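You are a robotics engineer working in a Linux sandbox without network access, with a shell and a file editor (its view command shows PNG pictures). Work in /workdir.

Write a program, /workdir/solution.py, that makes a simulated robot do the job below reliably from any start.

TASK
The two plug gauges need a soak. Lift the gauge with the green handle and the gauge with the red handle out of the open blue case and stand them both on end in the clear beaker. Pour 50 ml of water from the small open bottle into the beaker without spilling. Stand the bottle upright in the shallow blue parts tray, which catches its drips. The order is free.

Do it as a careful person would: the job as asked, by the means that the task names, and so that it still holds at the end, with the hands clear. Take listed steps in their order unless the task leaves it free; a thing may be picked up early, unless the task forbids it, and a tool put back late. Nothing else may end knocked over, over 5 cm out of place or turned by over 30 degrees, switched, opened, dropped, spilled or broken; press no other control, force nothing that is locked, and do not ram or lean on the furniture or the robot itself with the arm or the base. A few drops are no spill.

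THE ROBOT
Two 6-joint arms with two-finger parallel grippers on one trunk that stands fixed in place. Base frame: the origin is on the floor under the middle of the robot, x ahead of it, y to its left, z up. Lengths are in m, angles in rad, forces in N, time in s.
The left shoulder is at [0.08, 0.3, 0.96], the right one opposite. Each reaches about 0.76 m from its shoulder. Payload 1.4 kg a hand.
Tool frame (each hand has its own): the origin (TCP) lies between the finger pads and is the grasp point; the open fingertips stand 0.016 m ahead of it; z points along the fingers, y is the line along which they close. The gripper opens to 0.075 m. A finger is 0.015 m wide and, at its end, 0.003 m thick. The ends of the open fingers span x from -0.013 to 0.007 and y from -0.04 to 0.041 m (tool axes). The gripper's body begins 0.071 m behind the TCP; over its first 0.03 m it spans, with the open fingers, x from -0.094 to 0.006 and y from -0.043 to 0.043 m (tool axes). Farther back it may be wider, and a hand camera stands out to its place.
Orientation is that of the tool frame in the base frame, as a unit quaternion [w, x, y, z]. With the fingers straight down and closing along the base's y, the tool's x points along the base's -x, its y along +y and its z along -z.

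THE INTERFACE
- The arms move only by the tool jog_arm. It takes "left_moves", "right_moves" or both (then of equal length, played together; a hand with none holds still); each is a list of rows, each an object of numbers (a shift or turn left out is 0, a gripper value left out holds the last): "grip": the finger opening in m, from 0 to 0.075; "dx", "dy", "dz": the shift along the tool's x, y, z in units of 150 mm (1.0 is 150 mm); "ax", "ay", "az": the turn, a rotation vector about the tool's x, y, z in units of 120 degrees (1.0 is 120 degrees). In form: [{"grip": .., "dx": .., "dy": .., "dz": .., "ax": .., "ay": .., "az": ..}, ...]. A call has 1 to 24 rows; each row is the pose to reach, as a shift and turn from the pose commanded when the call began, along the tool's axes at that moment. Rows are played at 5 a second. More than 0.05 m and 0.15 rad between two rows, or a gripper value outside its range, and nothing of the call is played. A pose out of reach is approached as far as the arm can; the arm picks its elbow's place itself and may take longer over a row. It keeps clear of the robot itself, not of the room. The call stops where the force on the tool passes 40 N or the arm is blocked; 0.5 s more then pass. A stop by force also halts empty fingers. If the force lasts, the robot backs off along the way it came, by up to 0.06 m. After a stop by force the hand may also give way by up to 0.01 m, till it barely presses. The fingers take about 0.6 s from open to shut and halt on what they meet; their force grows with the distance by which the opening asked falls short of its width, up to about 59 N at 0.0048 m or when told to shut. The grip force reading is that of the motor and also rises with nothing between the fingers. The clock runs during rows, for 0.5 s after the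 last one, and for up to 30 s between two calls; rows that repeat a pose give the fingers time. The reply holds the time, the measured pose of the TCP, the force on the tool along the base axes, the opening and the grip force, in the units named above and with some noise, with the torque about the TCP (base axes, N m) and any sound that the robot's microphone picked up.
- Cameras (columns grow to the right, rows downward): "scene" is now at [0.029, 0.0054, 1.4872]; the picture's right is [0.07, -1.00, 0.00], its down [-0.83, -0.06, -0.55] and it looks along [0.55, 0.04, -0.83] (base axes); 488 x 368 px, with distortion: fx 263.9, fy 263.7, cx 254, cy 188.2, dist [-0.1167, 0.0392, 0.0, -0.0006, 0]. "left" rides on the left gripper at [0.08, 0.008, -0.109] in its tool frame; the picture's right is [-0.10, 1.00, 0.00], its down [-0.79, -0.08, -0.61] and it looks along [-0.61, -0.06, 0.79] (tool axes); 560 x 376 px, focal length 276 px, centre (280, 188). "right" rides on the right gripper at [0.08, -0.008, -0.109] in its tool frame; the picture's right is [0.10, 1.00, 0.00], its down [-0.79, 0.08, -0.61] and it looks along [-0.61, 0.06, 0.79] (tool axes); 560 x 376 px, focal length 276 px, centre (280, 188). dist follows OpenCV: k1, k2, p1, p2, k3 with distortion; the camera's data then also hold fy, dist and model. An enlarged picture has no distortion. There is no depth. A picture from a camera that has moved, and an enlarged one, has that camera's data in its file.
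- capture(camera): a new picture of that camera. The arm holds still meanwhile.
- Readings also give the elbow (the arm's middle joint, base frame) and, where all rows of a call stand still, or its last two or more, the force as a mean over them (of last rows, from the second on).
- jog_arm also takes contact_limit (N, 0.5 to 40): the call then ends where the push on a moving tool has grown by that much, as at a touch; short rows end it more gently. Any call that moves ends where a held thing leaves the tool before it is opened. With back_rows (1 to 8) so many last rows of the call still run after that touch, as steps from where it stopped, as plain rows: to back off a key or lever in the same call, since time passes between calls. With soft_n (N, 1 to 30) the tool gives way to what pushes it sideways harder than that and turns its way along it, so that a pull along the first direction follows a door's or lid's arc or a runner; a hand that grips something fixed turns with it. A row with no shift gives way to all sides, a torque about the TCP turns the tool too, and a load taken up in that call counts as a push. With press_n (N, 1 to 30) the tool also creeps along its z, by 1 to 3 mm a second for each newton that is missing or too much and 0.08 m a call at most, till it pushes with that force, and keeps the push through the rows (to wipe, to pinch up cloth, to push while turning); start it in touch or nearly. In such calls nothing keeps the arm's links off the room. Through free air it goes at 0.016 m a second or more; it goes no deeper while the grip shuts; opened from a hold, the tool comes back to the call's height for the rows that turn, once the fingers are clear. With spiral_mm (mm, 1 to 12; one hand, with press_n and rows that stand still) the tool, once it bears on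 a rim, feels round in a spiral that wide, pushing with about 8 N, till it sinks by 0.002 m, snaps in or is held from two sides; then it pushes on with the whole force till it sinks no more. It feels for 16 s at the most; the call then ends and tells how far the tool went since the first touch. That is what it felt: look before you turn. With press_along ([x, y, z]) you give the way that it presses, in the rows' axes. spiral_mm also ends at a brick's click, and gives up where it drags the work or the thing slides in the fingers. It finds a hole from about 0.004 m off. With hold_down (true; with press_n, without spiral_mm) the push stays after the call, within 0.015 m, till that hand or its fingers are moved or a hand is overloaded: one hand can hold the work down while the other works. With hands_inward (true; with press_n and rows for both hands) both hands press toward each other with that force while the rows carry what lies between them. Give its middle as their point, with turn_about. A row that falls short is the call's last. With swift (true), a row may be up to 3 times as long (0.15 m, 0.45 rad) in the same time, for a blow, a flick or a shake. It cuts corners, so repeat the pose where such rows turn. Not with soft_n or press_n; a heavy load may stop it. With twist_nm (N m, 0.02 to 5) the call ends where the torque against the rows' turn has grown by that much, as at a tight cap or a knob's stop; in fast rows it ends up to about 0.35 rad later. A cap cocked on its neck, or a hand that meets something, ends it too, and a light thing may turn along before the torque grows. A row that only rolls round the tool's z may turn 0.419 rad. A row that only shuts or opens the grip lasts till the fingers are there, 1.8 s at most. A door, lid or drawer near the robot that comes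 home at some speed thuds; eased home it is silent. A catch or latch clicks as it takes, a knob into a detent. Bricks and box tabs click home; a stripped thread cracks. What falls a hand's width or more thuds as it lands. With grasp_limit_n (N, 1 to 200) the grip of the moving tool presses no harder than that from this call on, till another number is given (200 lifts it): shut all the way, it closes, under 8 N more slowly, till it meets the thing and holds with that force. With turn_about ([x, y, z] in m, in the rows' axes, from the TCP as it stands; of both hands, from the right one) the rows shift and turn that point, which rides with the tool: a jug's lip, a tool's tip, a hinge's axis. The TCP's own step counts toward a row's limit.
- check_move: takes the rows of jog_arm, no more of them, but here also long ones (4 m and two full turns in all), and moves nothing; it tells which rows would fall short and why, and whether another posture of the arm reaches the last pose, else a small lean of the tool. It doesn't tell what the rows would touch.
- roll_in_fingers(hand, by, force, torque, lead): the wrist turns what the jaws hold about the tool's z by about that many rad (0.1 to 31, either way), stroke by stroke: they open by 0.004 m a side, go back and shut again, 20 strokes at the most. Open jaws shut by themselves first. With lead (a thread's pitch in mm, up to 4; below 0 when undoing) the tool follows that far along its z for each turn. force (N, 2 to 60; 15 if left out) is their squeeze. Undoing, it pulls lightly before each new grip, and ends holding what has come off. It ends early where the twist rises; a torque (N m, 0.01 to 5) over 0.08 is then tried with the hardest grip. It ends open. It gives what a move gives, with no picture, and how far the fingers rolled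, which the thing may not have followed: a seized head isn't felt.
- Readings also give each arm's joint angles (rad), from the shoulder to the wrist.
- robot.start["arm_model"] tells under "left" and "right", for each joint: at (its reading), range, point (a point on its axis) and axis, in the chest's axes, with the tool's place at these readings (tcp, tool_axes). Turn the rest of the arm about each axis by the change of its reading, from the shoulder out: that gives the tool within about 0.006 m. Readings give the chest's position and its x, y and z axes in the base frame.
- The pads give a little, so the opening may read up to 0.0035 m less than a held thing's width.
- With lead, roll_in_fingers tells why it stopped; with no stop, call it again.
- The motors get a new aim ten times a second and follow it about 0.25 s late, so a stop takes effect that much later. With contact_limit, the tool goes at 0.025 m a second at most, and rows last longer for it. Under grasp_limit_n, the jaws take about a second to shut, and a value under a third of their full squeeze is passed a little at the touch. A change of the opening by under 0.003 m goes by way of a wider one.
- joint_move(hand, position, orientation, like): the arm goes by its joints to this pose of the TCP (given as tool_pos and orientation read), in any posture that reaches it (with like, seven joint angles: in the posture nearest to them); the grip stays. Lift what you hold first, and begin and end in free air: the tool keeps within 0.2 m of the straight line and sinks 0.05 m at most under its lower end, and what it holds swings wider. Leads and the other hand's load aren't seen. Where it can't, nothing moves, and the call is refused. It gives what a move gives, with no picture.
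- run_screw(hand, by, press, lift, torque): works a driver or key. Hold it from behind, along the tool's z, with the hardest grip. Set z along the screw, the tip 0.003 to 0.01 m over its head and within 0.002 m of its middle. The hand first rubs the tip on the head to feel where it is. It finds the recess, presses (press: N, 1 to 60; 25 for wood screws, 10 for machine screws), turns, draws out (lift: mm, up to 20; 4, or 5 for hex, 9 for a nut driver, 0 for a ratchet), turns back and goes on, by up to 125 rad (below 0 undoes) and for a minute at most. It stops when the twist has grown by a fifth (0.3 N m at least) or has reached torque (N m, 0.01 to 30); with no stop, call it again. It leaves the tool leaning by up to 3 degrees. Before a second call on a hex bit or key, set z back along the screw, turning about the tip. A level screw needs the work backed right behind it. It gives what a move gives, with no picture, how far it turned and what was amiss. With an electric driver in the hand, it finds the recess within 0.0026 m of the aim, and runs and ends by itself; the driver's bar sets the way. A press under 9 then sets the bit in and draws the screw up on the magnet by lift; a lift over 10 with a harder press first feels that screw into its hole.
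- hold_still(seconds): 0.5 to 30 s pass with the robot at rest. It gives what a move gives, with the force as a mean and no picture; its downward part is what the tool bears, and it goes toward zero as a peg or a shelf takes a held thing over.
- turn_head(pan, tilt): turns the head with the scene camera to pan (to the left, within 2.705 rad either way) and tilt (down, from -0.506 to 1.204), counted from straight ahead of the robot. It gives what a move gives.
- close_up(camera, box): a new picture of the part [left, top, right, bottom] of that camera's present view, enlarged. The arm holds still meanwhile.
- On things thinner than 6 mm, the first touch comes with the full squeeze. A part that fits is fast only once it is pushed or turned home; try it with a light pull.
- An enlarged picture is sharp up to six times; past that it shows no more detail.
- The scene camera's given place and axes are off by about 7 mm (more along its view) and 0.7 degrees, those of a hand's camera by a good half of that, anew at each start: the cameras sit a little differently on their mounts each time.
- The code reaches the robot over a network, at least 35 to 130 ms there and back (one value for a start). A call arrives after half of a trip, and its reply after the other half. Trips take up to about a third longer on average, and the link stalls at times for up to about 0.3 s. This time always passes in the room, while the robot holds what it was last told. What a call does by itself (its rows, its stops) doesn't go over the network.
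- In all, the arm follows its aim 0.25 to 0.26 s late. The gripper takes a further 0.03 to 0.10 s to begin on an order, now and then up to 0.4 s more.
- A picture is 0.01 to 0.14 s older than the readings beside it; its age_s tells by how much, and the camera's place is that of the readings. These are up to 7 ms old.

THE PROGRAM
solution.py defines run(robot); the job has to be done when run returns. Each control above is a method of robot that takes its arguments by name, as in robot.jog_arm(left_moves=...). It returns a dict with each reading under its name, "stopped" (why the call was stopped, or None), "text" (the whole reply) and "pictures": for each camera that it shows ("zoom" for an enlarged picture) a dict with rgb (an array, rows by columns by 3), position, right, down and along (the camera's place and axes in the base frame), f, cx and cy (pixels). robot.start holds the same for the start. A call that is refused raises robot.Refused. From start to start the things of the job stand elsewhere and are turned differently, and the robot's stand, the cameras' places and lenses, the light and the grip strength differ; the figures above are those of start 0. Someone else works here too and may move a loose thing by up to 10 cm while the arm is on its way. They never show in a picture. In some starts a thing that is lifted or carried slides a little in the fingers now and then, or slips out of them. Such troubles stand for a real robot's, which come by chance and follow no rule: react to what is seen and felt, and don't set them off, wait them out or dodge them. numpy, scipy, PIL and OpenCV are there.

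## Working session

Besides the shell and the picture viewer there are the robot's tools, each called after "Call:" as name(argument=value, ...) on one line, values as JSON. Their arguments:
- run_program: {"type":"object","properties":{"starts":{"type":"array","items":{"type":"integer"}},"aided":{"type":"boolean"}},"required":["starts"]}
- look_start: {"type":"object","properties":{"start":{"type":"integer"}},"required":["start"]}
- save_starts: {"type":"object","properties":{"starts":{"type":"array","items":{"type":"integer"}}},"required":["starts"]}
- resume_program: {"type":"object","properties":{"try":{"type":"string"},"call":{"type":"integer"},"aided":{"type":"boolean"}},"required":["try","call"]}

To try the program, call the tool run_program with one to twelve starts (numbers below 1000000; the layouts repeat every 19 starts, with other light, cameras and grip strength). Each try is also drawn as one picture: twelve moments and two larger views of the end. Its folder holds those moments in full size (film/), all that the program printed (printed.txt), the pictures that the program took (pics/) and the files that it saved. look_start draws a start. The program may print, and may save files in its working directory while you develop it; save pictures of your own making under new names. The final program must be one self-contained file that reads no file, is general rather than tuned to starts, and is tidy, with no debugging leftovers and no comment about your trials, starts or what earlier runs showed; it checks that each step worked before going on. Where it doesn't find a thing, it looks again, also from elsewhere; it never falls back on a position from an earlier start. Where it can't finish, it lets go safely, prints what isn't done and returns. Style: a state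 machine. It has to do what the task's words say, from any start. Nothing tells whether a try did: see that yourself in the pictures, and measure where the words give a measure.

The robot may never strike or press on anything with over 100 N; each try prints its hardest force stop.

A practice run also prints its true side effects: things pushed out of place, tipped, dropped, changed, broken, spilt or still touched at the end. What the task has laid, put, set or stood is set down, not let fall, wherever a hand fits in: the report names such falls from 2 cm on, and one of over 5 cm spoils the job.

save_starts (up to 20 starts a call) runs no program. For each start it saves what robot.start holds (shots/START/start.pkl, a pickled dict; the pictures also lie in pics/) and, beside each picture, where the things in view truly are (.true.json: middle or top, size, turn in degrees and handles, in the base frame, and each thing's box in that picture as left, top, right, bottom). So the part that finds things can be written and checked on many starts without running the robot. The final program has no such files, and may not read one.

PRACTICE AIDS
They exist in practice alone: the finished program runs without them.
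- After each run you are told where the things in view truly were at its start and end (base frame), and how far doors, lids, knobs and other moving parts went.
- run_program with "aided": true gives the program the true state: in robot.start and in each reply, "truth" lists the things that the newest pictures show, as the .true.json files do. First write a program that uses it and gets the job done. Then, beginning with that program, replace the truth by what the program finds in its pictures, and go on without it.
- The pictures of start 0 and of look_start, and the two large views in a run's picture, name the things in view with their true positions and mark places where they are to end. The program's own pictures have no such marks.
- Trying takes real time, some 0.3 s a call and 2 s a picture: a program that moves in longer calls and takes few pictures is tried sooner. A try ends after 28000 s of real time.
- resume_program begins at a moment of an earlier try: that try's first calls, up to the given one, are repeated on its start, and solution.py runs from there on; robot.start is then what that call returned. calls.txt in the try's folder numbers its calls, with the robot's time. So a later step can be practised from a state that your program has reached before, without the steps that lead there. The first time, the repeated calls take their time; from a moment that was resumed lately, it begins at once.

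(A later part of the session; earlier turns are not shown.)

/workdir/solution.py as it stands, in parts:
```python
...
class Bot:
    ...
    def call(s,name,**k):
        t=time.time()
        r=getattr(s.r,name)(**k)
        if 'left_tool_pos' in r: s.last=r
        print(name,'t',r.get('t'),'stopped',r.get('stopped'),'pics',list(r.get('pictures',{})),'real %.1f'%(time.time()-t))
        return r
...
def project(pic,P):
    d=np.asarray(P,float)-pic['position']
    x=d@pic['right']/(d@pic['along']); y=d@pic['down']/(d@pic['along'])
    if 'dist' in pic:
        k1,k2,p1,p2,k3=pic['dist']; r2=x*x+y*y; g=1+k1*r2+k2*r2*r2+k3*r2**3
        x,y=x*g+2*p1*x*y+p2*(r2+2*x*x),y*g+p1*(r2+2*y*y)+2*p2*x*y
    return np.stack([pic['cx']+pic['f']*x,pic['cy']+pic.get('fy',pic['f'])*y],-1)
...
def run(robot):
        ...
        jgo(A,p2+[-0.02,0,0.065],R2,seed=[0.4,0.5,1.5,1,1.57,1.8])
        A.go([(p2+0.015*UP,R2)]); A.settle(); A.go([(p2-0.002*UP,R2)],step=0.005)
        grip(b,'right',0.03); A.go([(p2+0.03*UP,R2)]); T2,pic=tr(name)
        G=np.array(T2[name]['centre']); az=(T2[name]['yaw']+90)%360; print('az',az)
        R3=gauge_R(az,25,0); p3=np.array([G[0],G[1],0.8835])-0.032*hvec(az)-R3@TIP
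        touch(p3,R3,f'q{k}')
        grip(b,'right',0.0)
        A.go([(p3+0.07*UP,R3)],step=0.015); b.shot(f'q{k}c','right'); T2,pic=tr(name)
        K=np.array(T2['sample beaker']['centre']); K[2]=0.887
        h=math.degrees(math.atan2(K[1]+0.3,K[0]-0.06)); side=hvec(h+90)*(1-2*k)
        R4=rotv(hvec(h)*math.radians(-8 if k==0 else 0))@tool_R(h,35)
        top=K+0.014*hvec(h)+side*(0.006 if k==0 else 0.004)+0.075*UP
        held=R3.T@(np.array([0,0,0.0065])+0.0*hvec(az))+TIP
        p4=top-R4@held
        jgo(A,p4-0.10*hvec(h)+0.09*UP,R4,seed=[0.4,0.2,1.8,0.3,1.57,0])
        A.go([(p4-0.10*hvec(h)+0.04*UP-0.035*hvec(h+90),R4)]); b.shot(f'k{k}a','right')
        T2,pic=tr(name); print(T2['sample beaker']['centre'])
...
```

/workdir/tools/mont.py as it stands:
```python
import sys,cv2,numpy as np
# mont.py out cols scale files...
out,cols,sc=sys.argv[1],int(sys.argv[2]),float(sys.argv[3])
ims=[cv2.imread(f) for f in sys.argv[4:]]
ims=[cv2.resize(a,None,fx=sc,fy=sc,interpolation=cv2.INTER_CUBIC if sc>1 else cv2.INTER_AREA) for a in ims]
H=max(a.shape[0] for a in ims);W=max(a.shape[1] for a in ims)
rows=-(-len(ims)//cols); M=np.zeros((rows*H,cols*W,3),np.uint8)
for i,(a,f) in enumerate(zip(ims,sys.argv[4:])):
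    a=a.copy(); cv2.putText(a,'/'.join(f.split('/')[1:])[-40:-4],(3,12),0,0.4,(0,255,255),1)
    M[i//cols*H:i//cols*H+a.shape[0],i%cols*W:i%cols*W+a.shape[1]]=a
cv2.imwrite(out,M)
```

```bash
cd /workdir; F=runs/006_start2; grep -v -e '^close_up' -e '^capture' -e '^hold' -e 'stopped None' $F/printed.txt | sed -e "s/'size': \[[^]]*\], //g" | cut -c1-230 | head -36
```

```text
    left short mm [ 0.5 -0.5  3.6] deg [ 0.5 -0.5  0.3] F [-2.4, -3.0, -3.9] q [-0.885 -0.412  2.018  1.112  1.566 -0.016] dq [ 3. -9. -7.  4.  2.  8.] gap 0.0751
    right short mm [ 1.  -0.6  4.6] deg [-0.2 -0.8 -0.3] F [0.2, -0.7, -1.7] q [ 0.    -0.421  2.089  1.138  1.566 -0.003] dq [  0.  -7. -13.   6.   5.   3.] gap 0.0751
jgo 0.00017269831806983405 [ 0.42  0.38  1.29  1.33  1.45 -1.14]
    right short mm [ 0.2  2.7 -2. ] deg [0.1 0.6 0.6] F [-2.5, -2.0, 0.1] q [ 0.421  0.365  1.297  1.318  1.454 -1.14 ] dq [  4.  14. -13.   9.  -7.  -6.] gap 0.0751
    right short mm [ 2.2 -1.8 -2.7] deg [0.4 0.  0.3] F [-7.9, -2.6, -2.6] q [ 0.368  0.648  1.145  1.208  1.449 -1.197] dq [ -8.   4.   4.  -9.  -9. -12.] gap 0.0308
    right short mm [-1.  -0.  -1.5] deg [ 0.3  0.4 -0.1] F [-1.7, -0.7, 0.4] q [ 0.361  0.653  1.141  1.201  1.443 -1.21 ] dq [-10.   5.   8.  -8. -15. -12.] gap 0.0308
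    right short mm [-2.9  1.  -1.3] deg [-0.1  0.6 -0.2] F [1.3, 0.8, 1.8] q [ 0.354  0.653  1.229  1.107  1.438 -1.22 ] dq [-4.  7.  3. -1. -9. -4.] gap 0.0308
    right short mm [1.7 2.3 3.4] deg [ 0.2 -0.4 -0.1] F [-8.8, -3.2, -3.0] q [ 0.356  0.654  1.243  1.108  1.438 -1.215] dq [ -1.   9. -12.   6.  -9.   0.] gap 0.0308
    right short mm [ 1.1  2.  -0. ] deg [ 0.2 -0.4 -0.1] F [-2.7, -1.3, 0.3] q [ 0.356  0.656  1.244  1.107  1.438 -1.215] dq [-1.  7.  4. -9. -9.  0.] gap 0.0308
tip z 0.887496162748264
    right short mm [ 0.3  1.1 -3.6] deg [ 0.  -0.2 -0.1] F [-5.0, -2.7, 0.5] q [ 0.358  0.658  1.244  1.101  1.438 -1.215] dq [ -2.   8.  16. -18.  -7.   1.] gap 0.0308
tip z 0.8871163946698907
    right short mm [ 0.1  2.  -7.2] deg [ 0.1 -0.1 -0.1] F [4.8, 1.7, 4.8] q [ 0.356  0.658  1.244  1.1    1.438 -1.215] dq [ -1.  11.  26. -30.  -9.   1.] gap 0.0308
tip z 0.8867095936799095
    right short mm [  0.2   1.7 -10.8] deg [ 0.1 -0.1 -0.1] F [2.6, 0.6, 6.9] q [ 0.356  0.656  1.248  1.096  1.438 -1.213] dq [ -1.  12.  38. -44.  -9.   0.] gap 0.0308
tip z 0.8863095936799095
    gap 0.0135 36.7
    right short mm [1.9 2.4 2.5] deg [ 0.  -0.2  0. ] F [-5.7, -2.1, -2.2] q [ 0.356  0.649  1.04   1.311  1.436 -1.213] dq [ -1.  15. -19.  10.  -7.  -1.] gap 0.0135
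TRUE {'name': 'red plug gauge', 'centre': [0.489, -0.15, 0.945], 'yaw': -178.0, 'tilt': 28, 'foot_top_z': [0.935, 0.955]}
    right short mm [ 0.6  2.7 12.5] deg [ 0.  -1.5 -0.1] F [3.5, 0.5, -0.5] q [ 0.414  0.641  1.073  1.3    1.438 -1.155] dq [  4. -13. -12.   9.   2.   5.] gap 0.0135
jgo 0.1283922792919498 [0.37 0.99 0.31 1.54 1.72 1.77]
    right short mm [ 3.5 -2.2  7.4] deg [-0.2 -1.3 -0.8] F [-4.3, -1.1, -2.2] q [0.37  0.972 0.382 1.506 1.709 1.759] dq [ -5.   4. -20.   7.   5.   7.] gap 0.0135
    ['right hand out of reach, approached as far as the arm can: row 3 (row 3: joint 4 at its end (1 is at the shoulder); short by 0.02 m and 0.087 rad)']
    right short mm [-35.1 -21.2 -36.9] deg [-5.5 12.  -0.3] F [10.7, 4.5, 2.0] q [0.365 0.949 0.541 1.539 1.71  1.758] dq [-13.  69.   4. 165.   6. -11.] gap 0.0135
    right short mm [-21.6  -5.5  -6.5] deg [-1.1  8.5  0.3] F [10.5, 5.1, 2.4] q [0.363 0.909 0.73  1.48  1.761 1.766] dq [-15.  55.  32. 159.  10. -11.] gap 0.0135
    right short mm [-21.4  -5.2  -9.2] deg [-1.1  8.5  0.3] F [-10.4, -4.4, -4.0] q [0.361 0.908 0.723 1.487 1.761 1.766] dq [-15.  52.  47. 145.  11. -16.] gap 0.0135
    right short mm [-22.   -5.7 -10.2] deg [-1.1  8.6  0.3] F [-2.0, -0.2, -1.0] q [0.363 0.908 0.719 1.487 1.761 1.766] dq [-15.  49.  56. 142.  10. -22.] gap 0.0135
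    right short mm [-27.9  -8.1 -16.4] deg [-1.4  9.5  0.2] F [0.2, 1.1, 2.3] q [0.363 0.911 0.756 1.429 1.763 1.766] dq [-16.  33. 103. 126.  10. -20.] gap 0.0135
    gap 0.0296 0.1
    right short mm [-19.1  -3.8  -3.8] deg [-1.   8.2  0.3] F [-0.1, -0.2, -2.8] q [0.361 0.911 0.675 1.534 1.761 1.766] dq [-14.  67.   0. 173.  11. -21.] gap 0.0296
TRUE {'name': 'red plug gauge', 'centre': [0.53, -0.125, 0.89], 'yaw': -132.0, 'tilt': 90, 'foot_top_z': [0.884, 0.897]}
az 318.0
    ['right hand out of reach, approached as far as the arm can: row 4 (row 4: joint 6 at its end (1 is at the shoulder); short by 0.001 m and 0.087 rad)']
    ['right hand out of reach, approached as far as the arm can: row 1 (row 1: joint 6 at its end (1 is at the shoulder); short by 0.002 m and 0.087 rad)']
    right short mm [-11.9  17.8  -4.6] deg [  23.2  -31.8 -118.9] F [-6.2, -2.2, -3.6] q [0.358 0.737 0.993 1.326 1.74  2.047] dq [  157. -1025.  1984. -1229.   136.  2231.] gap 0.0296
    ['right hand out of reach, approached as far as the arm can: row 1 (row 1: joint 6 at its end (1 is at the shoulder); short by 0.005 m and 0.07 rad)']
```

```bash
cd /workdir; python3 - <<'E'
import pickle,numpy as np
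np.set_printoptions(linewidth=200,suppress=True)
for f,n in (('runs/005_start0/log.pkl',999),('runs/006_start2/log.pkl',14)):
    L=pickle.load(open(f,'rb'))[:n]
    for side in('left','right'):
        X=[l for l in L if l['side']==side and abs(l['gap']-0.047)>0.003]
        print(f,side)
        for j in range(6):
            print('  J',j+1,'+',[int(l['dq'][j]*1000) for l in X if l['q'][j]-l['q0'][j]>0.006],'-',[int(l['dq'][j]*1000) for l in X if l['q'][j]-l['q0'][j]<-0.006])
E
python3 tools/mont.py view/a.png 3 1 runs/006_start2/p0a*png runs/006_start2/p0b*png runs/006_start2/p0c*png
```

```text
runs/005_start0/log.pkl left
  J 1 + [1] - []
  J 2 + [10, 13, 11, 14] - [-9]
  J 3 + [-1, 4] - [-4, -15, -22]
  J 4 + [0, 13, 23] - [-12, -9, -2]
  J 5 + [] - [-4]
  J 6 + [-9] - [-5]
runs/005_start0/log.pkl right
  J 1 + [3, 3, 4, 2] - [-2, -3, -7, -4]
  J 2 + [7, 7, 6, 13, 12, 12, 6] - [-8, -15, -15]
  J 3 + [-7, 3, 15, 13] - [-7, -5, -12, -12, -1]
  J 4 + [3, 7, 7, 3] - [-9, -3, -16, -15]
  J 5 + [-5, 5, 11, 6] - [-2, -9, -3]
  J 6 + [-1, -10, 4, 2, 7, 2, 3] - [-1, -3]
runs/006_start2/log.pkl left
  J 1 + [] - [3]
  J 2 + [] - [-8]
  J 3 + [] - [-6]
  J 4 + [3] - []
  J 5 + [] - [2]
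  J 6 + [] - [7]
runs/006_start2/log.pkl right
  J 1 + [3, 4] - [-8, -10, -4, -2]
  J 2 + [13, 3, 4] - [-6, -12]
  J 3 + [-12, 3, -12, -12] - [-12, 4, -18, 0]
  J 4 + [5, 8, 10, -1] - [-8, -8, 0, -18, 8]
  J 5 + [2] - [-6, -15]
  J 6 + [5, 7] - [-5, -12, -11, -4]
```

View /workdir/view/a.png

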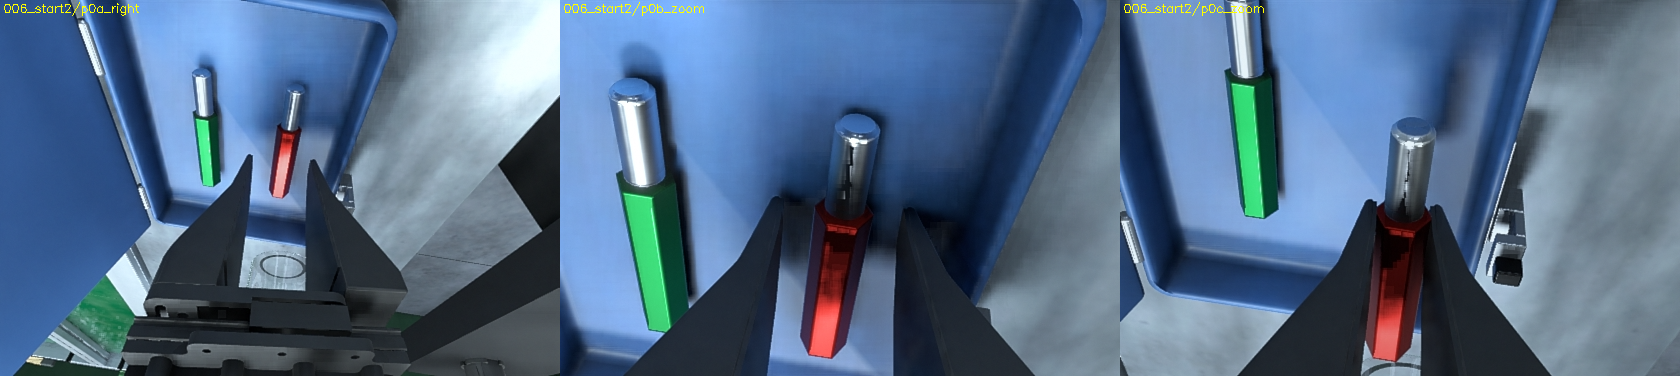

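```bash
cd /workdir; cat > src/p1_core.py <<'E'
"""Soak two plug gauges: pour 50 ml into the beaker, stand the bottle in the tray, stand the gauges in the beaker.

The left hand works the bottle and the right hand the gauges. The head camera finds things roughly and reads the
water level; each hand's own camera guides that hand, because the arms are soft and their readings are a little off.
Lengths are in m; angles are in rad, except headings, pitches and slants, which are in degrees.
"""
import itertools
import math
from collections import Counter, namedtuple

import cv2
import numpy as np
from scipy import ndimage
from scipy.optimize import least_squares, minimize
from scipy.spatial.transform import Rotation

# Sizes of the workplace and its things.
BENCH_Z = 0.88
BEAKER_RADIUS, BEAKER_HEIGHT, BEAKER_FLOOR = 0.036, 0.095, 0.003
BOTTLE_RADIUS, BOTTLE_HEIGHT, MOUTH_RADIUS = 0.0245, 0.14, 0.011
TRAY_SIZE, TRAY_FLOOR = (0.15, 0.11, 0.018), 0.004
CASE_SIZE, CASE_FLOOR, LID_OPEN = (0.13, 0.164, 0.028), 0.0035, 105
GAUGE_LENGTH, HANDLE_LENGTH, HANDLE_FLATS, STEEL_RADIUS = 0.08, 0.056, 0.013, 0.005

# The gripper in its tool frame: rows of (z, x of the finger's slanted edge, finger thickness).
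FINGER = np.array([(0.016, -0.003, 0.003), (0.004, -0.014, 0.005), (-0.0085, -0.0255, 0.007), (-0.029, -0.046, 0.012),
                   (-0.041, -0.060, 0.016), (-0.047, -0.077, 0.018), (-0.053, -0.094, 0.020), (-0.095, -0.094, 0.022)])
FINGER_BACK = 0.0065
FINGERTIP = np.array([0.0, 0.0, 0.016])
WIDE_OPEN = 0.075
UP = np.array([0.0, 0.0, 1.0])


class Setback(Exception):
    """A step did not work out."""


# ---------------------------------------------------------------------------------------------------------- geometry

Pose = namedtuple("Pose", "p R")


def unit(v):
    return np.asarray(v, float) / np.linalg.norm(v)


def turn(vector):
    return cv2.Rodrigues(np.asarray(vector, float))[0]


def turn_vector(matrix):
    return Rotation.from_matrix(matrix).as_rotvec()


def turn_about(axis, degrees):
    return turn(unit(axis) * math.radians(degrees))


def turn_between(a, b):
    """The least rotation that takes direction a to direction b."""
    axis = np.cross(unit(a), unit(b))
    return turn(axis / max(np.linalg.norm(axis), 1e-9) * math.atan2(np.linalg.norm(axis), unit(a) @ unit(b)))


def level(degrees):
    """The level unit vector of a heading."""
    return np.array([math.cos(math.radians(degrees)), math.sin(math.radians(degrees)), 0.0])


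def heading_of(v):
    return math.degrees(math.atan2(v[1], v[0]))


def flat_distance(a, b):
    return math.hypot(a[0] - b[0], a[1] - b[1])


def pointing(heading, pitch):
    """Tool axes with the fingers along a heading, pitched down, and the hand camera underneath."""
    side = level(heading + 90)
    z = turn_about(side, pitch) @ level(heading)
    return np.column_stack([np.cross(side, z), side, z])


def shifted(pose, shift):
    return Pose(pose.p + shift, pose.R)


def placed(points, pose):
    return np.asarray(points) @ pose.R.T + pose.p


def relative(points, pose):
    return (np.asarray(points) - pose.p) @ pose.R


def circle(radius, z=0.0, count=36):
    a = np.linspace(0, 2 * math.pi, count, endpoint=False)
    return np.column_stack([radius * np.cos(a), radius * np.sin(a), np.full(count, z)])


def gripper_points(gap):
    """Points on the fingers, the body, the wrist and the hand camera, in the tool frame."""
    points = []
    for z in np.linspace(FINGER[0, 0], FINGER[-1, 0], 24):
        edge, thick = (np.interp(-z, -FINGER[:, 0], FINGER[:, k]) for k in (1, 2))
        points += itertools.product(np.linspace(FINGER_BACK, edge, 5), (-gap / 2 - thick, 0, gap / 2 + thick), [z])
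    for z in np.linspace(-0.1, -0.2, 5):
        points += list(circle(0.034, z, 10) + [-0.044, 0, 0])
    points += itertools.product((0.03, 0.055, 0.08, 0.108), (-0.022, 0.022), (-0.105, -0.135))
    return np.array(points)


class Obstacles:
    """Upright cylinders and boxes that a hand has to keep clear of."""

    def __init__(self):
        self.cylinders, self.boxes = [], []

    def add_cylinder(self, foot, radius, height):
        self.cylinders.append((foot, radius, height))

    def add_box(self, pose, size):
        self.boxes.append((pose, np.array(size) / 2))

    def clearance(self, points):
        """The least distance of the points from any obstacle, negative inside one."""
        beyond = [np.column_stack([np.hypot(*(points - foot)[:, :2].T) - radius, points[:, 2] - foot[2] - height])
                  for foot, radius, height in self.cylinders]
        beyond += [np.abs(relative(points, pose)) - half for pose, half in self.boxes]
        return min(((np.linalg.norm(np.maximum(d, 0), axis=1) + np.minimum(d.max(axis=1), 0)).min() for d in beyond),
                   default=1.0)


# -------------------------------------------------------------------------------------------------------------- arms

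JOINTS = [0, 1, 3, 4, 5, 6]


class Kinematics:
    """Forward and inverse kinematics of one arm, from the robot's own arm model."""

    MARGIN = np.array([0.05, 0.05, 0.2, 0.05, 0.1, 0.05])

    def __init__(self, model, chest):
        self.zero = np.array(model["at"])[JOINTS]
        self.axes = np.array([unit(model["axis"][j]) for j in JOINTS])
        self.points = np.array(model["point"])[JOINTS] + chest
        self.low, self.high = np.array(model["range"])[JOINTS].T
        self.tool = Pose(np.array(model["tcp"]) + chest, Rotation.from_matrix(np.array(model["tool_axes"]).T).as_matrix())

    def chain(self, q):
        R, t, axes, points = np.eye(3), np.zeros(3), [], []
        for axis, point, angle in zip(self.axes, self.points, q - self.zero):
            axes.append(R @ axis)
            points.append(R @ point + t)
            step = turn(axis * angle)
            t, R = t + R @ (point - step @ point), R @ step
        return Pose(R @ self.tool.p + t, R @ self.tool.R), np.array(axes), np.array(points)

    def pose(self, q):
        return self.chain(q)[0]

    def solve(self, goal, near=None):
        """Joint angles for a pose, continuing from `near` if given; None if it is out of reach."""
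        seeds = [near] if near is not None else [np.array([0, 0.4, 1.6, 0.5, 1.57, roll]) for roll in (0, 1.5, -1.5)]
        for q in seeds:
            last = math.inf
            for _ in range(40):
                pose, axes, points = self.chain(q)
                error = np.r_[goal.p - pose.p, 0.2 * cv2.Rodrigues(goal.R @ pose.R.T)[0].ravel()]
                size = np.linalg.norm(error)
                if size < 2e-4:
                    return q
                if abs(size - last) < 1e-5:
                    break
                last = size
                jacobian = np.r_[np.cross(axes, pose.p - points).T, 0.2 * axes.T]
                step = jacobian.T @ np.linalg.solve(jacobian @ jacobian.T + 1e-4 * np.eye(6), error)
                q = np.clip(q + step / max(1, np.abs(step).max() / 0.5), self.low + self.MARGIN, self.high - self.MARGIN)
        return None

    def slack(self, *poses):
        """How far the joints stay from their ends over some neighbouring poses; negative if one is out of reach."""
        q, least = None, math.inf
        for pose in poses:
            q = self.solve(pose, q)
            if q is None:
                return -1.0
            least = min(least, (np.minimum(q - self.low, self.high - q) - self.MARGIN).min())
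        return least


class Link:
    """The robot, with its newest readings."""

    def __init__(self, robot):
        self.robot, self.readings = robot, robot.start

    def call(self, name, **arguments):
        try:
            reply = getattr(self.robot, name)(**arguments)
        except self.robot.Refused as refusal:
            raise Setback(f"{name} was refused: {refusal}") from refusal
        if "left_tool_pos" in reply:
            self.readings = reply
        return reply

    def wait(self, seconds):
        self.call("hold_still", seconds=seconds)


class Arm:
    """One arm. It keeps track of the commanded pose and leads each soft joint by its friction and its load."""

    FRICTION = np.array([0.003, 0.010, 0.010, 0.008, 0.006, 0.004])
    MOST_TRIM = 0.045
    RAISE = np.array([0, -1.0, -0.5, 0.3, 0, 0])

    def __init__(self, link, side):
        self.link, self.side = link, side
        self.kinematics = Kinematics(link.robot.start["arm_model"][side], np.array(link.robot.start["chest position"]))
        self.base = self.kinematics.points[0]
        self.resume()

    def resume(self):
        """Take up from where the arm stands."""
        self.aim, self.goal_q = self.pose, self.q
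        self.trim, self.way = np.zeros(6), np.zeros(6)

    def reading(self, name):
        return self.link.readings[f"{self.side}_{name}"]

    @property
    def pose(self):
        w, x, y, z = self.reading("orientation")
        return Pose(np.array(self.reading("tool_pos")), Rotation.from_quat([x, y, z, w]).as_matrix())

    @property
    def q(self):
        return np.array(self.reading("joint angles"))[JOINTS]

    @property
    def goal(self):
        return self.kinematics.pose(self.goal_q)

    @property
    def gap(self):
        return self.reading("finger_gap")

    def bearing(self, point):
        return heading_of(point - self.base)

    def play(self, postures, grip=None):
        """Send joint postures as rows, one row each."""
        kin = self.kinematics
        for first in range(0, len(postures), 24):
            rows = []
            for q in postures[first:first + 24]:
                self.way = np.clip(self.way + (q - self.goal_q) / 0.003, -1, 1)
                self.goal_q = q
                aim = kin.pose(np.clip(q + self.FRICTION * self.way + self.trim, kin.low + 0.02, kin.high - 0.02))
                move = np.r_[relative(aim.p, self.aim) / 0.15, turn_vector(self.aim.R.T @ aim.R) / math.radians(120)]
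                rows.append(dict(zip(("dx", "dy", "dz", "ax", "ay", "az"), move.tolist())))
                if grip is not None:
                    rows[-1]["grip"] = grip
            try:
                reply = self.link.call("jog_arm", **{f"{self.side}_moves": rows})
                if reply["stopped"] or "out of reach" in reply["text"]:
                    raise Setback(f"the {self.side} arm stopped short: {reply['stopped'] or 'out of reach'}")
            except Setback:
                self.resume()
                raise
            self.aim = aim

    def move(self, *poses, step=0.025, swing=0.08, grip=None):
        """Go through the poses in straight lines, by at most `step` and `swing` a row."""
        start, q, postures = self.goal, self.goal_q, []
        for end in poses:
            rotation = turn_vector(start.R.T @ end.R)
            count = math.ceil(max(np.linalg.norm(end.p - start.p) / step, np.linalg.norm(rotation) / swing, 1))
            for part in np.arange(1, count + 1) / count:
                q = self.kinematics.solve(Pose(start.p + (end.p - start.p) * part, start.R @ turn(rotation * part)), q)
                if q is None:
                    raise Setback(f"a pose is out of the {self.side} arm's reach")
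                postures.append(q)
            start = end
        self.play(postures, grip)

    def travel(self, goal, obstacles, load=(), grip=None):
        """Swing by the joints to a pose, in an arc as high as the obstacles call for."""
        kin = self.kinematics
        end = kin.solve(goal)
        if end is None:
            raise Setback(f"a pose is out of the {self.side} arm's reach")
        body = np.array([*gripper_points(max(self.gap, grip or 0)), *load])
        share = np.linspace(0, 1, 120)
        arcs = []
        for height in (0, 0.1, 0.2, 0.35, 0.5):
            way = self.goal_q + np.outer(share, end - self.goal_q) + np.outer(np.sin(math.pi * share), height * self.RAISE)
            way = np.clip(way, kin.low + kin.MARGIN, kin.high - kin.MARGIN)
            room = [obstacles.clearance(placed(body, kin.pose(q))) for q in way[::7]]
            arcs.append((min(room), way))
            if min(room) > min(0.035, room[0], room[-1]) - 0.003:
                break
        way = max(arcs, key=lambda arc: arc[0])[1]
        poses = [kin.pose(q) for q in way]
        rows = np.cumsum([0] + [max(np.linalg.norm(b.p - a.p) / 0.03, np.linalg.norm(turn_vector(a.R.T @ b.R)) / 0.1)
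                                for a, b in zip(poses, poses[1:])])
        self.play([way[min(np.searchsorted(rows, row), len(way) - 1)]
                   for row in np.linspace(0, rows[-1], math.ceil(rows[-1]) + 2)[1:]], grip)

    def settle(self, within=0.002):
        """Trim the joints till the tool stands at its goal. Only for use in free air."""
        for _ in range(3):
            goal, pose = self.goal, self.pose
            if np.linalg.norm(goal.p - pose.p) < within and np.linalg.norm(turn_vector(goal.R.T @ pose.R)) < 8 * within:
                return
            short = self.goal_q - self.q
            short[np.abs(short) < 0.002] = 0
            self.trim = np.clip(self.trim + short, -self.MOST_TRIM, self.MOST_TRIM)
            self.way = np.where(short == 0, self.way, np.sign(short))
            self.play([self.goal_q])

    def lower_till_touch(self, depth, step=0.003):
        """Feel down by at most `depth`; the tool has touched where it stops following. Returns whether it has."""
        lag = self.pose.p[2] - self.goal.p[2]
        for _ in range(math.ceil(depth / step)):
            before = self.pose.p[2]
            self.move(shifted(self.goal, -step * UP), step=step)
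            if self.pose.p[2] - self.goal.p[2] - lag > 0.0045 and before - self.pose.p[2] < 0.4 * step:
                return True
        return False

    def set_gap(self, gap, force=None):
        limit = {} if force is None else {"grasp_limit_n": force}
        self.link.call("jog_arm", **{f"{self.side}_moves": [{"grip": gap}] * 3}, **limit)
E
cat > src/dev.py <<'E'
import pickle, time
np.set_printoptions(precision=4,suppress=True,linewidth=200)
SHOTS=[]
def shot(link,tag,cam,box=None,arm=None):
    r=link.call('capture',camera=cam) if box is None else link.call('close_up',camera=cam,box=[int(b) for b in box])
    pic=r['pictures'][cam if box is None else 'zoom']
    SHOTS.append(dict(tag=tag,cam=cam,pic=pic,truth={t['name']:t for t in r.get('truth',[])},read={k:v for k,v in link.readings.items() if k not in('pictures','truth','text')}))
    cv2.imwrite(tag+'.png',pic['rgb'][...,::-1]); TR.update(SHOTS[-1]['truth'])
    return pic
TR={}
def dproject(pic,P):
    d=np.asarray(P,float)-pic['position']
    x=d@pic['right']/(d@pic['along']); y=d@pic['down']/(d@pic['along'])
    if 'dist' in pic:
        k1,k2,p1,p2,k3=pic['dist']; r2=x*x+y*y; g=1+k1*r2+k2*r2*r2+k3*r2**3
        x,y=x*g+2*p1*x*y+p2*(r2+2*x*x),y*g+p1*(r2+2*y*y)+2*p2*x*y
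    return np.stack([pic['cx']+pic['f']*x,pic['cy']+pic.get('fy',pic['f'])*y],-1)
def dbox(pic,P,w,h):
    u,v=dproject(pic,P); H,W=pic['rgb'].shape[:2]
    u=np.clip(u,w,W-w); v=np.clip(v,h,H-h); return [u-w,v-h,u+w,v+h]
def dobst():
    o=Obstacles(); f=lambda n:np.array([*TR[n]['centre'][:2],BENCH_Z])
    o.add_cylinder(f('sample beaker'),0.037,0.095); o.add_cylinder(f('small water bottle'),0.025,0.14)
    c=f('red plug gauge')+[0.028,0,0]
    o.add_box(Pose(c+0.014*UP,np.eye(3)),CASE_SIZE); o.add_box(Pose(c+[0.087,0,0.091],turn_about([0,1,0],15)),(0.014,0.164,0.134))
    o.add_box(Pose(np.array([1.3,0,0.78]),np.eye(3)),(2,3,0.2))
    return o
def gauge_R(az,th,lean):
    u=level(az); R=np.c_[u*math.cos(math.radians(th))+UP*math.sin(math.radians(th)),np.cross(-UP,u),-UP*math.cos(math.radians(th))+u*math.sin(math.radians(th))]
    return turn_about(u,lean*(-1 if u[1]>0 else 1))@R
def rep(a,tag=''):
    print(tag,a.side,'short',np.round((a.goal.p-a.pose.p)*1000,1),'dq',np.round((a.goal_q-a.q)*1000),'trim',np.round(a.trim*1000),'q',a.q)
E
cat src/p1_core.py src/dev.py > solution.py; cat >> solution.py <<'E'
def run(robot):
    link=Link(robot); L=Arm(link,'left'); A=Arm(link,'right')
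    TR.update({t['name']:t for t in robot.start['truth']})
    f=lambda n:np.array([*TR[n]['centre'][:2],BENCH_Z])
    try:
        park={}
        for a,s in((L,1),(A,-1)):
            if a.pose.p[2]<0.95: a.move(Pose(np.array([0.27,0.3*s,1.0]),pointing(0,78)))
            park[a.side]=Pose(np.array([0.2,0.48*s,1.03]),pointing(52*s,65))
            a.travel(park[a.side],Obstacles()); rep(a)
        link.call('turn_head',pan=0.15,tilt=0.9)
        pic=shot(link,'scene','scene')
        shot(link,'s_bottle','scene',dbox(pic,f('small water bottle')+0.07*UP,44,33))
        shot(link,'s_beaker','scene',dbox(pic,f('sample beaker')+0.04*UP,40,30))
        shot(link,'s_case','scene',dbox(pic,f('red plug gauge')+[0.04,0,0.05],72,54))
        B=f('small water bottle'); az=L.bearing(B); R=pointing(az,30)
        L.travel(Pose(B+0.13*UP-0.1*level(az),R),dobst()); rep(L)
        shot(link,'l_far','left'); B=f('small water bottle')
        L.move(Pose(B+0.085*UP-0.065*level(az),R)); rep(L); L.settle(); rep(L)
        pic=shot(link,'l_near','left'); shot(link,'l_nearz','left',dbox(pic,B+0.07*UP,105,70))
        L.move(Pose(B+0.15*UP-0.1*level(az),R)); L.travel(park['left'],dobst())
        G=f('red plug gauge')
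        for lean in (6,12,18,24):
            R=gauge_R(-90,-8,lean); p=Pose(G+0.045*UP-R@FINGERTIP,R)
            if A.kinematics.slack(p,shifted(p,0.03*UP))>0.05: break
        A.travel(shifted(p,0.03*UP),dobst(),grip=0.075); rep(A); A.move(p); rep(A); A.settle(); rep(A)
        pic=shot(link,'r_g1','right'); shot(link,'r_g1z','right',[175,90,385,230])
        A.move(shifted(p,0.03*UP))
        for lean in (0,6,12,18,24):
            R=gauge_R(95,25,lean); p=Pose(G+0.06*UP+[0,-0.03,0]-R@FINGERTIP,R)
            if A.kinematics.slack(p)>0.05: break
        A.travel(p,dobst(),grip=0.036); rep(A); shot(link,'r_g2','right')
        shot(link,'scene2','scene')
        K=f('sample beaker'); az=A.bearing(K)
        for i,(back,z,pitch) in enumerate(((0.09,0.15,47),(0.10,0.125,38),(0.05,0.135,38))):
            p=Pose(K+z*UP-back*level(az),pointing(az,pitch))
            if A.kinematics.slack(p)<0: p=Pose(p.p,pointing(az,pitch-8))
            if i==0: A.travel(p,dobst(),grip=0.014)
            else: A.move(p)
            rep(A); pic=shot(link,f'r_k{i}','right'); shot(link,f'r_k{i}z','right',dbox(pic,K,75,50))
    finally:
        pickle.dump(SHOTS,open('shots.pkl','wb'))
E
```

```text
(no output)
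```

Call:
run_program(starts=[1,3,4], aided=true)

```text
start 1: the program ran to its end; ended at 51 s after 39 calls; force stops 0; side effects: none; picture: runs/007_start1/film.png
truly, at the start (base frame, m): green plug gauge middle [0.541, -0.15, 0.89], turned 180.0 degrees; sample beaker middle [0.46, 0.067, 0.927], turned -81.0 degrees; red plug gauge middle [0.491, -0.15, 0.89], turned 180.0 degrees; small water bottle middle [0.579, 0.091, 0.95], turned -14.0 degrees; parts tray top [0.43, 0.208, 0.884], turned 173.0 degrees; blue parts tray middle [0.43, 0.208, 0.889], turned 173.0 degrees; water bottle cap middle [0.45, 0.45, 0.887], turned -180.0 degrees; gauge case catch middle [0.449, -0.128, 0.905], slid to 0.022 (shut 0.0, open 0.022); blue gauge case middle [0.519, -0.15, 0.894], turned -180.0 degrees; gauge case lid middle [0.606, -0.151, 0.971], turned to 105.0 degrees (shut 0.0, open 105.0); belt speed dial middle [0.545, 0.59, 0.946], turned to 0.0 degrees (shut -90.0, open 90.0)
truly, at the end (base frame, m): sample beaker middle [0.443, 0.072, 0.927], turned -74.0 degrees; small water bottle middle [0.579, 0.091, 0.95], turned -14.0 degrees; parts tray top [0.43, 0.208, 0.884], turned 173.0 degrees; blue parts tray middle [0.43, 0.208, 0.889], turned 173.0 degrees; gauge case lid middle [0.606, -0.151, 0.971], turned to 105.0 degrees (shut 0.0, open 105.0); water bottle cap middle [0.45, 0.45, 0.887], turned -180.0 degrees; belt emergency stop middle [0.455, 0.59, 0.961], slid to 0.0 (shut 0.0, open 0.008); belt speed dial middle [0.545, 0.59, 0.946], turned to 0.0 degrees (shut -90.0, open 90.0); right lane switch middle [0.545, 0.685, 0.943], turned to 0.0 degrees (shut -45.0, open 45.0)
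truly, parts that move: gauge case catch slides from 0 (shut) to 22 (open) mm: 22 at the start, 22 to 22 on the way, 22 at the end; gauge case lid turns from 0 (shut) to 105 (open) degrees: 105 at the start, 105 to 105 on the way, 105 at the end; belt speed dial turns from -90 (shut) to 90 (open) degrees: 0 at the start, 0 to 0 on the way, 0 at the end; right lane switch turns from -45 (shut) to 45 (open) degrees: 0 at the start, 0 to 0 on the way, 0 at the end; belt emergency stop slides from 0 (shut) to 8 (open) mm: 0 at the start, 0 to 0 on the way, 0 at the end
 left short [-0.8 -0.6 -3.6] dq [ 2.  3. 10. -2.  4.  1.] trim [0. 0. 0. 0. 0. 0.] q [-0.911 -0.384  1.936  1.143  1.566 -0.002]
 right short [-1.1  0.9 -1.1] dq [ 2.  5. -2.  8.  1. -6.] trim [0. 0. 0. 0. 0. 0.] q [-0.911 -0.386  1.948  1.133  1.569  0.005]
 left short [-0.3  1.3  3.1] dq [ 1. -7. -2.  3.  9. -2.] trim [0. 0. 0. 0. 0. 0.] q [0.382 0.035 2.007 0.058 1.562 0.002]
 left short [ -3.4   3.7 -10.1] dq [-1.  5. 13. 10.  7. -7.] trim [0. 0. 0. 0. 0. 0.] q [ 0.384  0.204  1.974 -0.112  1.564  0.007]
 left short [-4.5  1.5 -8.8] dq [ 3.  7. -3. 34.  7.  0.] trim [ -3.  12.  28.  45.   6. -19.] q [ 0.38   0.202  1.99  -0.136  1.564  0.   ]
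 right short [ 0.4  1.7 -1. ] dq [  6.  -4.  11. -13.   8.   1.] trim [0. 0. 0. 0. 0. 0.] q [ 0.382  0.684  0.925  1.388  1.473 -1.185]
 right short [-1.4  0.1 -0.5] dq [  4.  -8.  17. -10.   6.   1.] trim [0. 0. 0. 0. 0. 0.] q [ 0.384  0.668  1.072  1.253  1.475 -1.185]
 right short [-1.4  0.1 -0.5] dq [  4.  -8.  17. -10.   6.   1.] trim [0. 0. 0. 0. 0. 0.] q [ 0.384  0.668  1.072  1.253  1.475 -1.185]
 right short [0.3 0.1 2. ] dq [-1. -1. -8.  6. -2. -1.] trim [0. 0. 0. 0. 0. 0.] q [0.009 0.71  1.108 1.363 1.138 1.484]
 right short [0.5 1.4 1.5] dq [ 3. -0. -2. -6.  2. -2.] trim [0. 0. 0. 0. 0. 0.] q [0.768 0.154 1.599 0.646 1.569 0.002]
 right short [ 0.6  1.1 -0.3] dq [-0.  5. -4.  0. -0. -0.] trim [0. 0. 0. 0. 0. 0.] q [0.771 0.003 1.951 0.279 1.571 0.   ]
 right short [2.4 0.5 2.9] dq [ -6.   7. -21.  12.  -7.  -2.] trim [0. 0. 0. 0. 0. 0.] q [0.777 0.185 1.724 0.326 1.578 0.002]

start 3: the program ran to its end; ended at 44 s after 35 calls; force stops 0; side effects: none; picture: runs/007_start3/film.png
truly, at the start (base frame, m): green plug gauge middle [0.491, -0.1, 0.89], turned 180.0 degrees; sample beaker middle [0.418, 0.053, 0.927], turned 96.0 degrees; red plug gauge middle [0.441, -0.1, 0.89], turned 180.0 degrees; small water bottle middle [0.49, 0.295, 0.95], turned 18.0 degrees; parts tray top [0.38, 0.24, 0.884], turned -90.0 degrees; blue parts tray middle [0.38, 0.24, 0.889], turned -90.0 degrees; water bottle cap middle [0.4, 0.5, 0.887], turned -180.0 degrees; gauge case catch middle [0.399, -0.078, 0.905], slid to 0.022 (shut 0.0, open 0.022)
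truly, at the end (base frame, m): sample beaker middle [0.418, 0.053, 0.927], turned 96.0 degrees; red plug gauge middle [0.441, -0.1, 0.89], turned 180.0 degrees; small water bottle middle [0.49, 0.295, 0.95], turned 18.0 degrees; parts tray top [0.38, 0.24, 0.884], turned -90.0 degrees; gauge case catch middle [0.399, -0.078, 0.905], slid to 0.022 (shut 0.0, open 0.022); blue gauge case middle [0.469, -0.1, 0.894], turned -180.0 degrees; gauge case lid middle [0.556, -0.101, 0.971], turned to 105.0 degrees (shut 0.0, open 105.0); water bottle cap middle [0.4, 0.5, 0.887], turned -180.0 degrees; blue parts tray middle [0.38, 0.24, 0.889], turned -90.0 degrees; belt emergency stop middle [0.405, 0.64, 0.961], slid to 0.0 (shut 0.0, open 0.008); belt speed dial middle [0.495, 0.64, 0.946], turned to 0.0 degrees (shut -90.0, open 90.0); right lane switch middle [0.495, 0.735, 0.943], turned to 0.0 degrees (shut -45.0, open 45.0); empty graphite tray middle [0.718, -0.22, 0.883], turned -180.0 degrees
truly, parts that move: gauge case catch slides from 0 (shut) to 22 (open) mm: 22 at the start, 22 to 22 on the way, 22 at the end; belt emergency stop slides from 0 (shut) to 8 (open) mm: 0 at the start, 0 to 0 on the way, 0 at the end; belt speed dial turns from -90 (shut) to 90 (open) degrees: 0 at the start, 0 to 0 on the way, 0 at the end; right lane switch turns from -45 (shut) to 45 (open) degrees: 0 at the start, 0 to 0 on the way, 0 at the end; gauge case lid turns from 0 (shut) to 105 (open) degrees: 105 at the start, 105 to 105 on the way, 105 at the end
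 left short [-0.1  2.6  1. ] dq [ -4.  10. -11.   3.   4.  -4.] trim [0. 0. 0. 0. 0. 0.] q [-0.906 -0.391  1.957  1.138  1.566  0.002]
 right short [ 1.   0.2 -0.5] dq [ 3.  3. -0.  1. -1.  7.] trim [0. 0. 0. 0. 0. 0.] q [-0.913 -0.384  1.946  1.14   1.571 -0.009]
 left short [1.  1.7 0.7] dq [-4.  7. -9.  4. -2. -9.] trim [0. 0. 0. 0. 0. 0.] q [ 0.016 -0.51   2.414  0.188  1.573  0.009]
 left short [0.7 0.9 2.4] dq [-0. -5.  0. -3.  4. -7.] trim [0. 0. 0. 0. 0. 0.] q [ 0.012 -0.291  2.468 -0.075  1.567  0.007]
 left short [ 0.4 -1.  -1.2] dq [ 2.  4. -2.  1. -2.  7.] trim [ 0. -5.  0. -3.  4. -7.] q [ 0.01  -0.3    2.47  -0.079  1.573 -0.007]
 right short [ 2.1 -0.2 -0.2] dq [-2.  6. -8.  1.  4. -5.] trim [0. 0. 0. 0. 0. 0.] q [ 0.545  0.552  1.143  1.286  1.501 -1.025]
 right short [ 1.1 -1.1  0.8] dq [-3.  3. -6.  5.  2. -7.] trim [0. 0. 0. 0. 0. 0.] q [ 0.546  0.548  1.271  1.159  1.503 -1.023]
 right short [ 1.1 -1.1  0.8] dq [-3.  3. -6.  5.  2. -7.] trim [0. 0. 0. 0. 0. 0.] q [ 0.546  0.548  1.271  1.159  1.503 -1.023]
 right short [ 1.  -0.5  1.7] dq [-2. -2. -2.  1. -1.  2.] trim [0. 0. 0. 0. 0. 0.] q [0.138 0.487 1.459 1.176 1.136 1.623]
 right short [0.8 0.7 1.4] dq [ 0. -1. -4. -2. -0. -3.] trim [0. 0. 0. 0. 0. 0.] q [0.778 0.035 1.733 0.63  1.571 0.003]
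 right short [ 1.2 -0.4 -0.1] dq [-6.  1. -1. -0. -7. -2.] trim [0. 0. 0. 0. 0. 0.] q [ 0.784 -0.113  2.061  0.286  1.578  0.002]
 right short [0.4 0.6 1.8] dq [ -2.   2. -10.   8.  -5.   0.] trim [0. 0. 0. 0. 0. 0.] q [0.78  0.072 1.848 0.314 1.576 0.   ]

start 4: the program ran to its end; ended at 48 s after 38 calls; force stops 0; side effects: none; picture: runs/007_start4/film.png
truly, at the start (base frame, m): green plug gauge middle [0.591, -0.2, 0.89], turned 180.0 degrees; sample beaker middle [0.61, 0.029, 0.927], turned -43.0 degrees; red plug gauge middle [0.541, -0.2, 0.89], turned 180.0 degrees; small water bottle middle [0.615, 0.133, 0.95], turned -118.0 degrees; parts tray top [0.461, 0.14, 0.884], turned 84.0 degrees; blue parts tray middle [0.461, 0.14, 0.889], turned 84.0 degrees; gauge case catch middle [0.499, -0.178, 0.905], slid to 0.022 (shut 0.0, open 0.022); blue gauge case middle [0.569, -0.2, 0.894], turned -180.0 degrees; belt emergency stop middle [0.505, 0.54, 0.961], slid to 0.0 (shut 0.0, open 0.008); gauge case lid middle [0.656, -0.201, 0.971], turned to 105.0 degrees (shut 0.0, open 105.0); belt speed dial middle [0.595, 0.54, 0.946], turned to 0.0 degrees (shut -90.0, open 90.0); right lane switch middle [0.595, 0.635, 0.943], turned to 0.0 degrees (shut -45.0, open 45.0)
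truly, at the end (base frame, m): green plug gauge middle [0.591, -0.2, 0.89], turned 180.0 degrees; sample beaker middle [0.61, 0.029, 0.927], turned -43.0 degrees; red plug gauge middle [0.541, -0.2, 0.89], turned 180.0 degrees; small water bottle middle [0.615, 0.133, 0.95], turned -118.0 degrees; parts tray top [0.461, 0.14, 0.884], turned 84.0 degrees; blue parts tray middle [0.461, 0.14, 0.889], turned 84.0 degrees; gauge case catch middle [0.499, -0.178, 0.905], slid to 0.022 (shut 0.0, open 0.022); gauge case lid middle [0.656, -0.201, 0.971], turned to 105.0 degrees (shut 0.0, open 105.0); blue gauge case middle [0.569, -0.2, 0.894], turned -180.0 degrees; belt emergency stop middle [0.505, 0.54, 0.961], slid to 0.0 (shut 0.0, open 0.008); water bottle cap middle [0.5, 0.4, 0.887], turned -180.0 degrees; belt speed dial middle [0.595, 0.54, 0.946], turned to 0.0 degrees (shut -90.0, open 90.0); empty graphite tray middle [0.818, -0.32, 0.883], turned -180.0 degrees; right lane switch middle [0.595, 0.635, 0.943], turned to 0.0 degrees (shut -45.0, open 45.0)
truly, parts that move: gauge case catch slides from 0 (shut) to 22 (open) mm: 22 at the start, 22 to 22 on the way, 22 at the end; belt emergency stop slides from 0 (shut) to 8 (open) mm: 0 at the start, 0 to 0 on the way, 0 at the end; gauge case lid turns from 0 (shut) to 105 (open) degrees: 105 at the start, 105 to 105 on the way, 105 at the end; belt speed dial turns from -90 (shut) to 90 (open) degrees: 0 at the start, 0 to 0 on the way, 0 at the end; right lane switch turns from -45 (shut) to 45 (open) degrees: 0 at the start, 0 to 0 on the way, 0 at the end
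 left short [-1.8 -0.5 -3. ] dq [-1.  6.  3.  6.  6.  1.] trim [0. 0. 0. 0. 0. 0.] q [-0.909 -0.387  1.943  1.134  1.564 -0.003]
 right short [-0.1  0.3 -1.6] dq [ -5.   2.   2.   1. -10.  -2.] trim [0. 0. 0. 0. 0. 0.] q [-0.904 -0.384  1.944  1.14   1.58   0.   ]
 left short [-0.4  1.1  0.2] dq [ 1. -3.  2. -1.  9. -5.] trim [0. 0. 0. 0. 0. 0.] q [0.291 0.106 1.922 0.068 1.562 0.005]
 left short [ 0.1  1.  -0.4] dq [ 1. -0.  3. -4.  9. -7.] trim [0. 0. 0. 0. 0. 0.] q [ 0.291  0.281  1.894 -0.079  1.562  0.007]
 left short [ 0.1  1.  -0.4] dq [ 1. -0.  3. -4.  9. -7.] trim [0. 0. 0. 0. 0. 0.] q [ 0.291  0.281  1.894 -0.079  1.562  0.007]
 right short [ 0.2 -0.9 -0.8] dq [-3. -3.  8. -7. -2. -3.] trim [0. 0. 0. 0. 0. 0.] q [ 0.264  0.717  0.888  1.299  1.491 -1.311]
 right short [ 0.1 -1.4  6.1] dq [ -3. -17.   8.  -4.  -2.  -2.] trim [0. 0. 0. 0. 0. 0.] q [ 0.264  0.71   1.045  1.162  1.491 -1.312]
 right short [-0.7 -2.1  0.8] dq [-3.  2. -6. 11.  2. -0.] trim [ 1. -3.  3. -5. -3.  2.] q [ 0.264  0.691  1.059  1.147  1.487 -1.314]
 right short [-0.2 -1.4  0.6] dq [-3.  3. -9. 13. -0.  3.] trim [ 1. -3.  3. -5. -3.  2.] q [-0.103  0.761  1.031  1.227  1.103  1.356]
 right short [-1.4 -1.   3.4] dq [  1. -15.  15.  -6.   4.  -0.] trim [ 1. -3.  3. -5. -3.  2.] q [0.538 0.641 0.923 0.834 1.567 0.   ]
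 right short [-0.3 -1.8  2.1] dq [-4. -6.  0.  3. -2. -0.] trim [ 1. -3.  3. -5. -3.  2.] q [0.543 0.422 1.449 0.365 1.573 0.   ]
 right short [ 0.5 -0.6 -0.8] dq [ -2.   6. -15.  13.  -3.   2.] trim [ 1. -3.  3. -5. -3.  2.] q [ 0.541  0.634  1.082  0.513  1.574 -0.002]
```

```bash
cd /workdir; cat runs/*_start1/printed.txt | cut -c1-200
```

```text
 left short [-0.8 -0.6 -3.6] dq [ 2.  3. 10. -2.  4.  1.] trim [0. 0. 0. 0. 0. 0.] q [-0.911 -0.384  1.936  1.143  1.566 -0.002]
 right short [-1.1  0.9 -1.1] dq [ 2.  5. -2.  8.  1. -6.] trim [0. 0. 0. 0. 0. 0.] q [-0.911 -0.386  1.948  1.133  1.569  0.005]
 left short [-0.3  1.3  3.1] dq [ 1. -7. -2.  3.  9. -2.] trim [0. 0. 0. 0. 0. 0.] q [0.382 0.035 2.007 0.058 1.562 0.002]
 left short [ -3.4   3.7 -10.1] dq [-1.  5. 13. 10.  7. -7.] trim [0. 0. 0. 0. 0. 0.] q [ 0.384  0.204  1.974 -0.112  1.564  0.007]
 left short [-4.5  1.5 -8.8] dq [ 3.  7. -3. 34.  7.  0.] trim [ -3.  12.  28.  45.   6. -19.] q [ 0.38   0.202  1.99  -0.136  1.564  0.   ]
 right short [ 0.4  1.7 -1. ] dq [  6.  -4.  11. -13.   8.   1.] trim [0. 0. 0. 0. 0. 0.] q [ 0.382  0.684  0.925  1.388  1.473 -1.185]
 right short [-1.4  0.1 -0.5] dq [  4.  -8.  17. -10.   6.   1.] trim [0. 0. 0. 0. 0. 0.] q [ 0.384  0.668  1.072  1.253  1.475 -1.185]
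 right short [-1.4  0.1 -0.5] dq [  4.  -8.  17. -10.   6.   1.] trim [0. 0. 0. 0. 0. 0.] q [ 0.384  0.668  1.072  1.253  1.475 -1.185]
 right short [0.3 0.1 2. ] dq [-1. -1. -8.  6. -2. -1.] trim [0. 0. 0. 0. 0. 0.] q [0.009 0.71  1.108 1.363 1.138 1.484]
 right short [0.5 1.4 1.5] dq [ 3. -0. -2. -6.  2. -2.] trim [0. 0. 0. 0. 0. 0.] q [0.768 0.154 1.599 0.646 1.569 0.002]
 right short [ 0.6  1.1 -0.3] dq [-0.  5. -4.  0. -0. -0.] trim [0. 0. 0. 0. 0. 0.] q [0.771 0.003 1.951 0.279 1.571 0.   ]
 right short [2.4 0.5 2.9] dq [ -6.   7. -21.  12.  -7.  -2.] trim [0. 0. 0. 0. 0. 0.] q [0.777 0.185 1.724 0.326 1.578 0.002]
```

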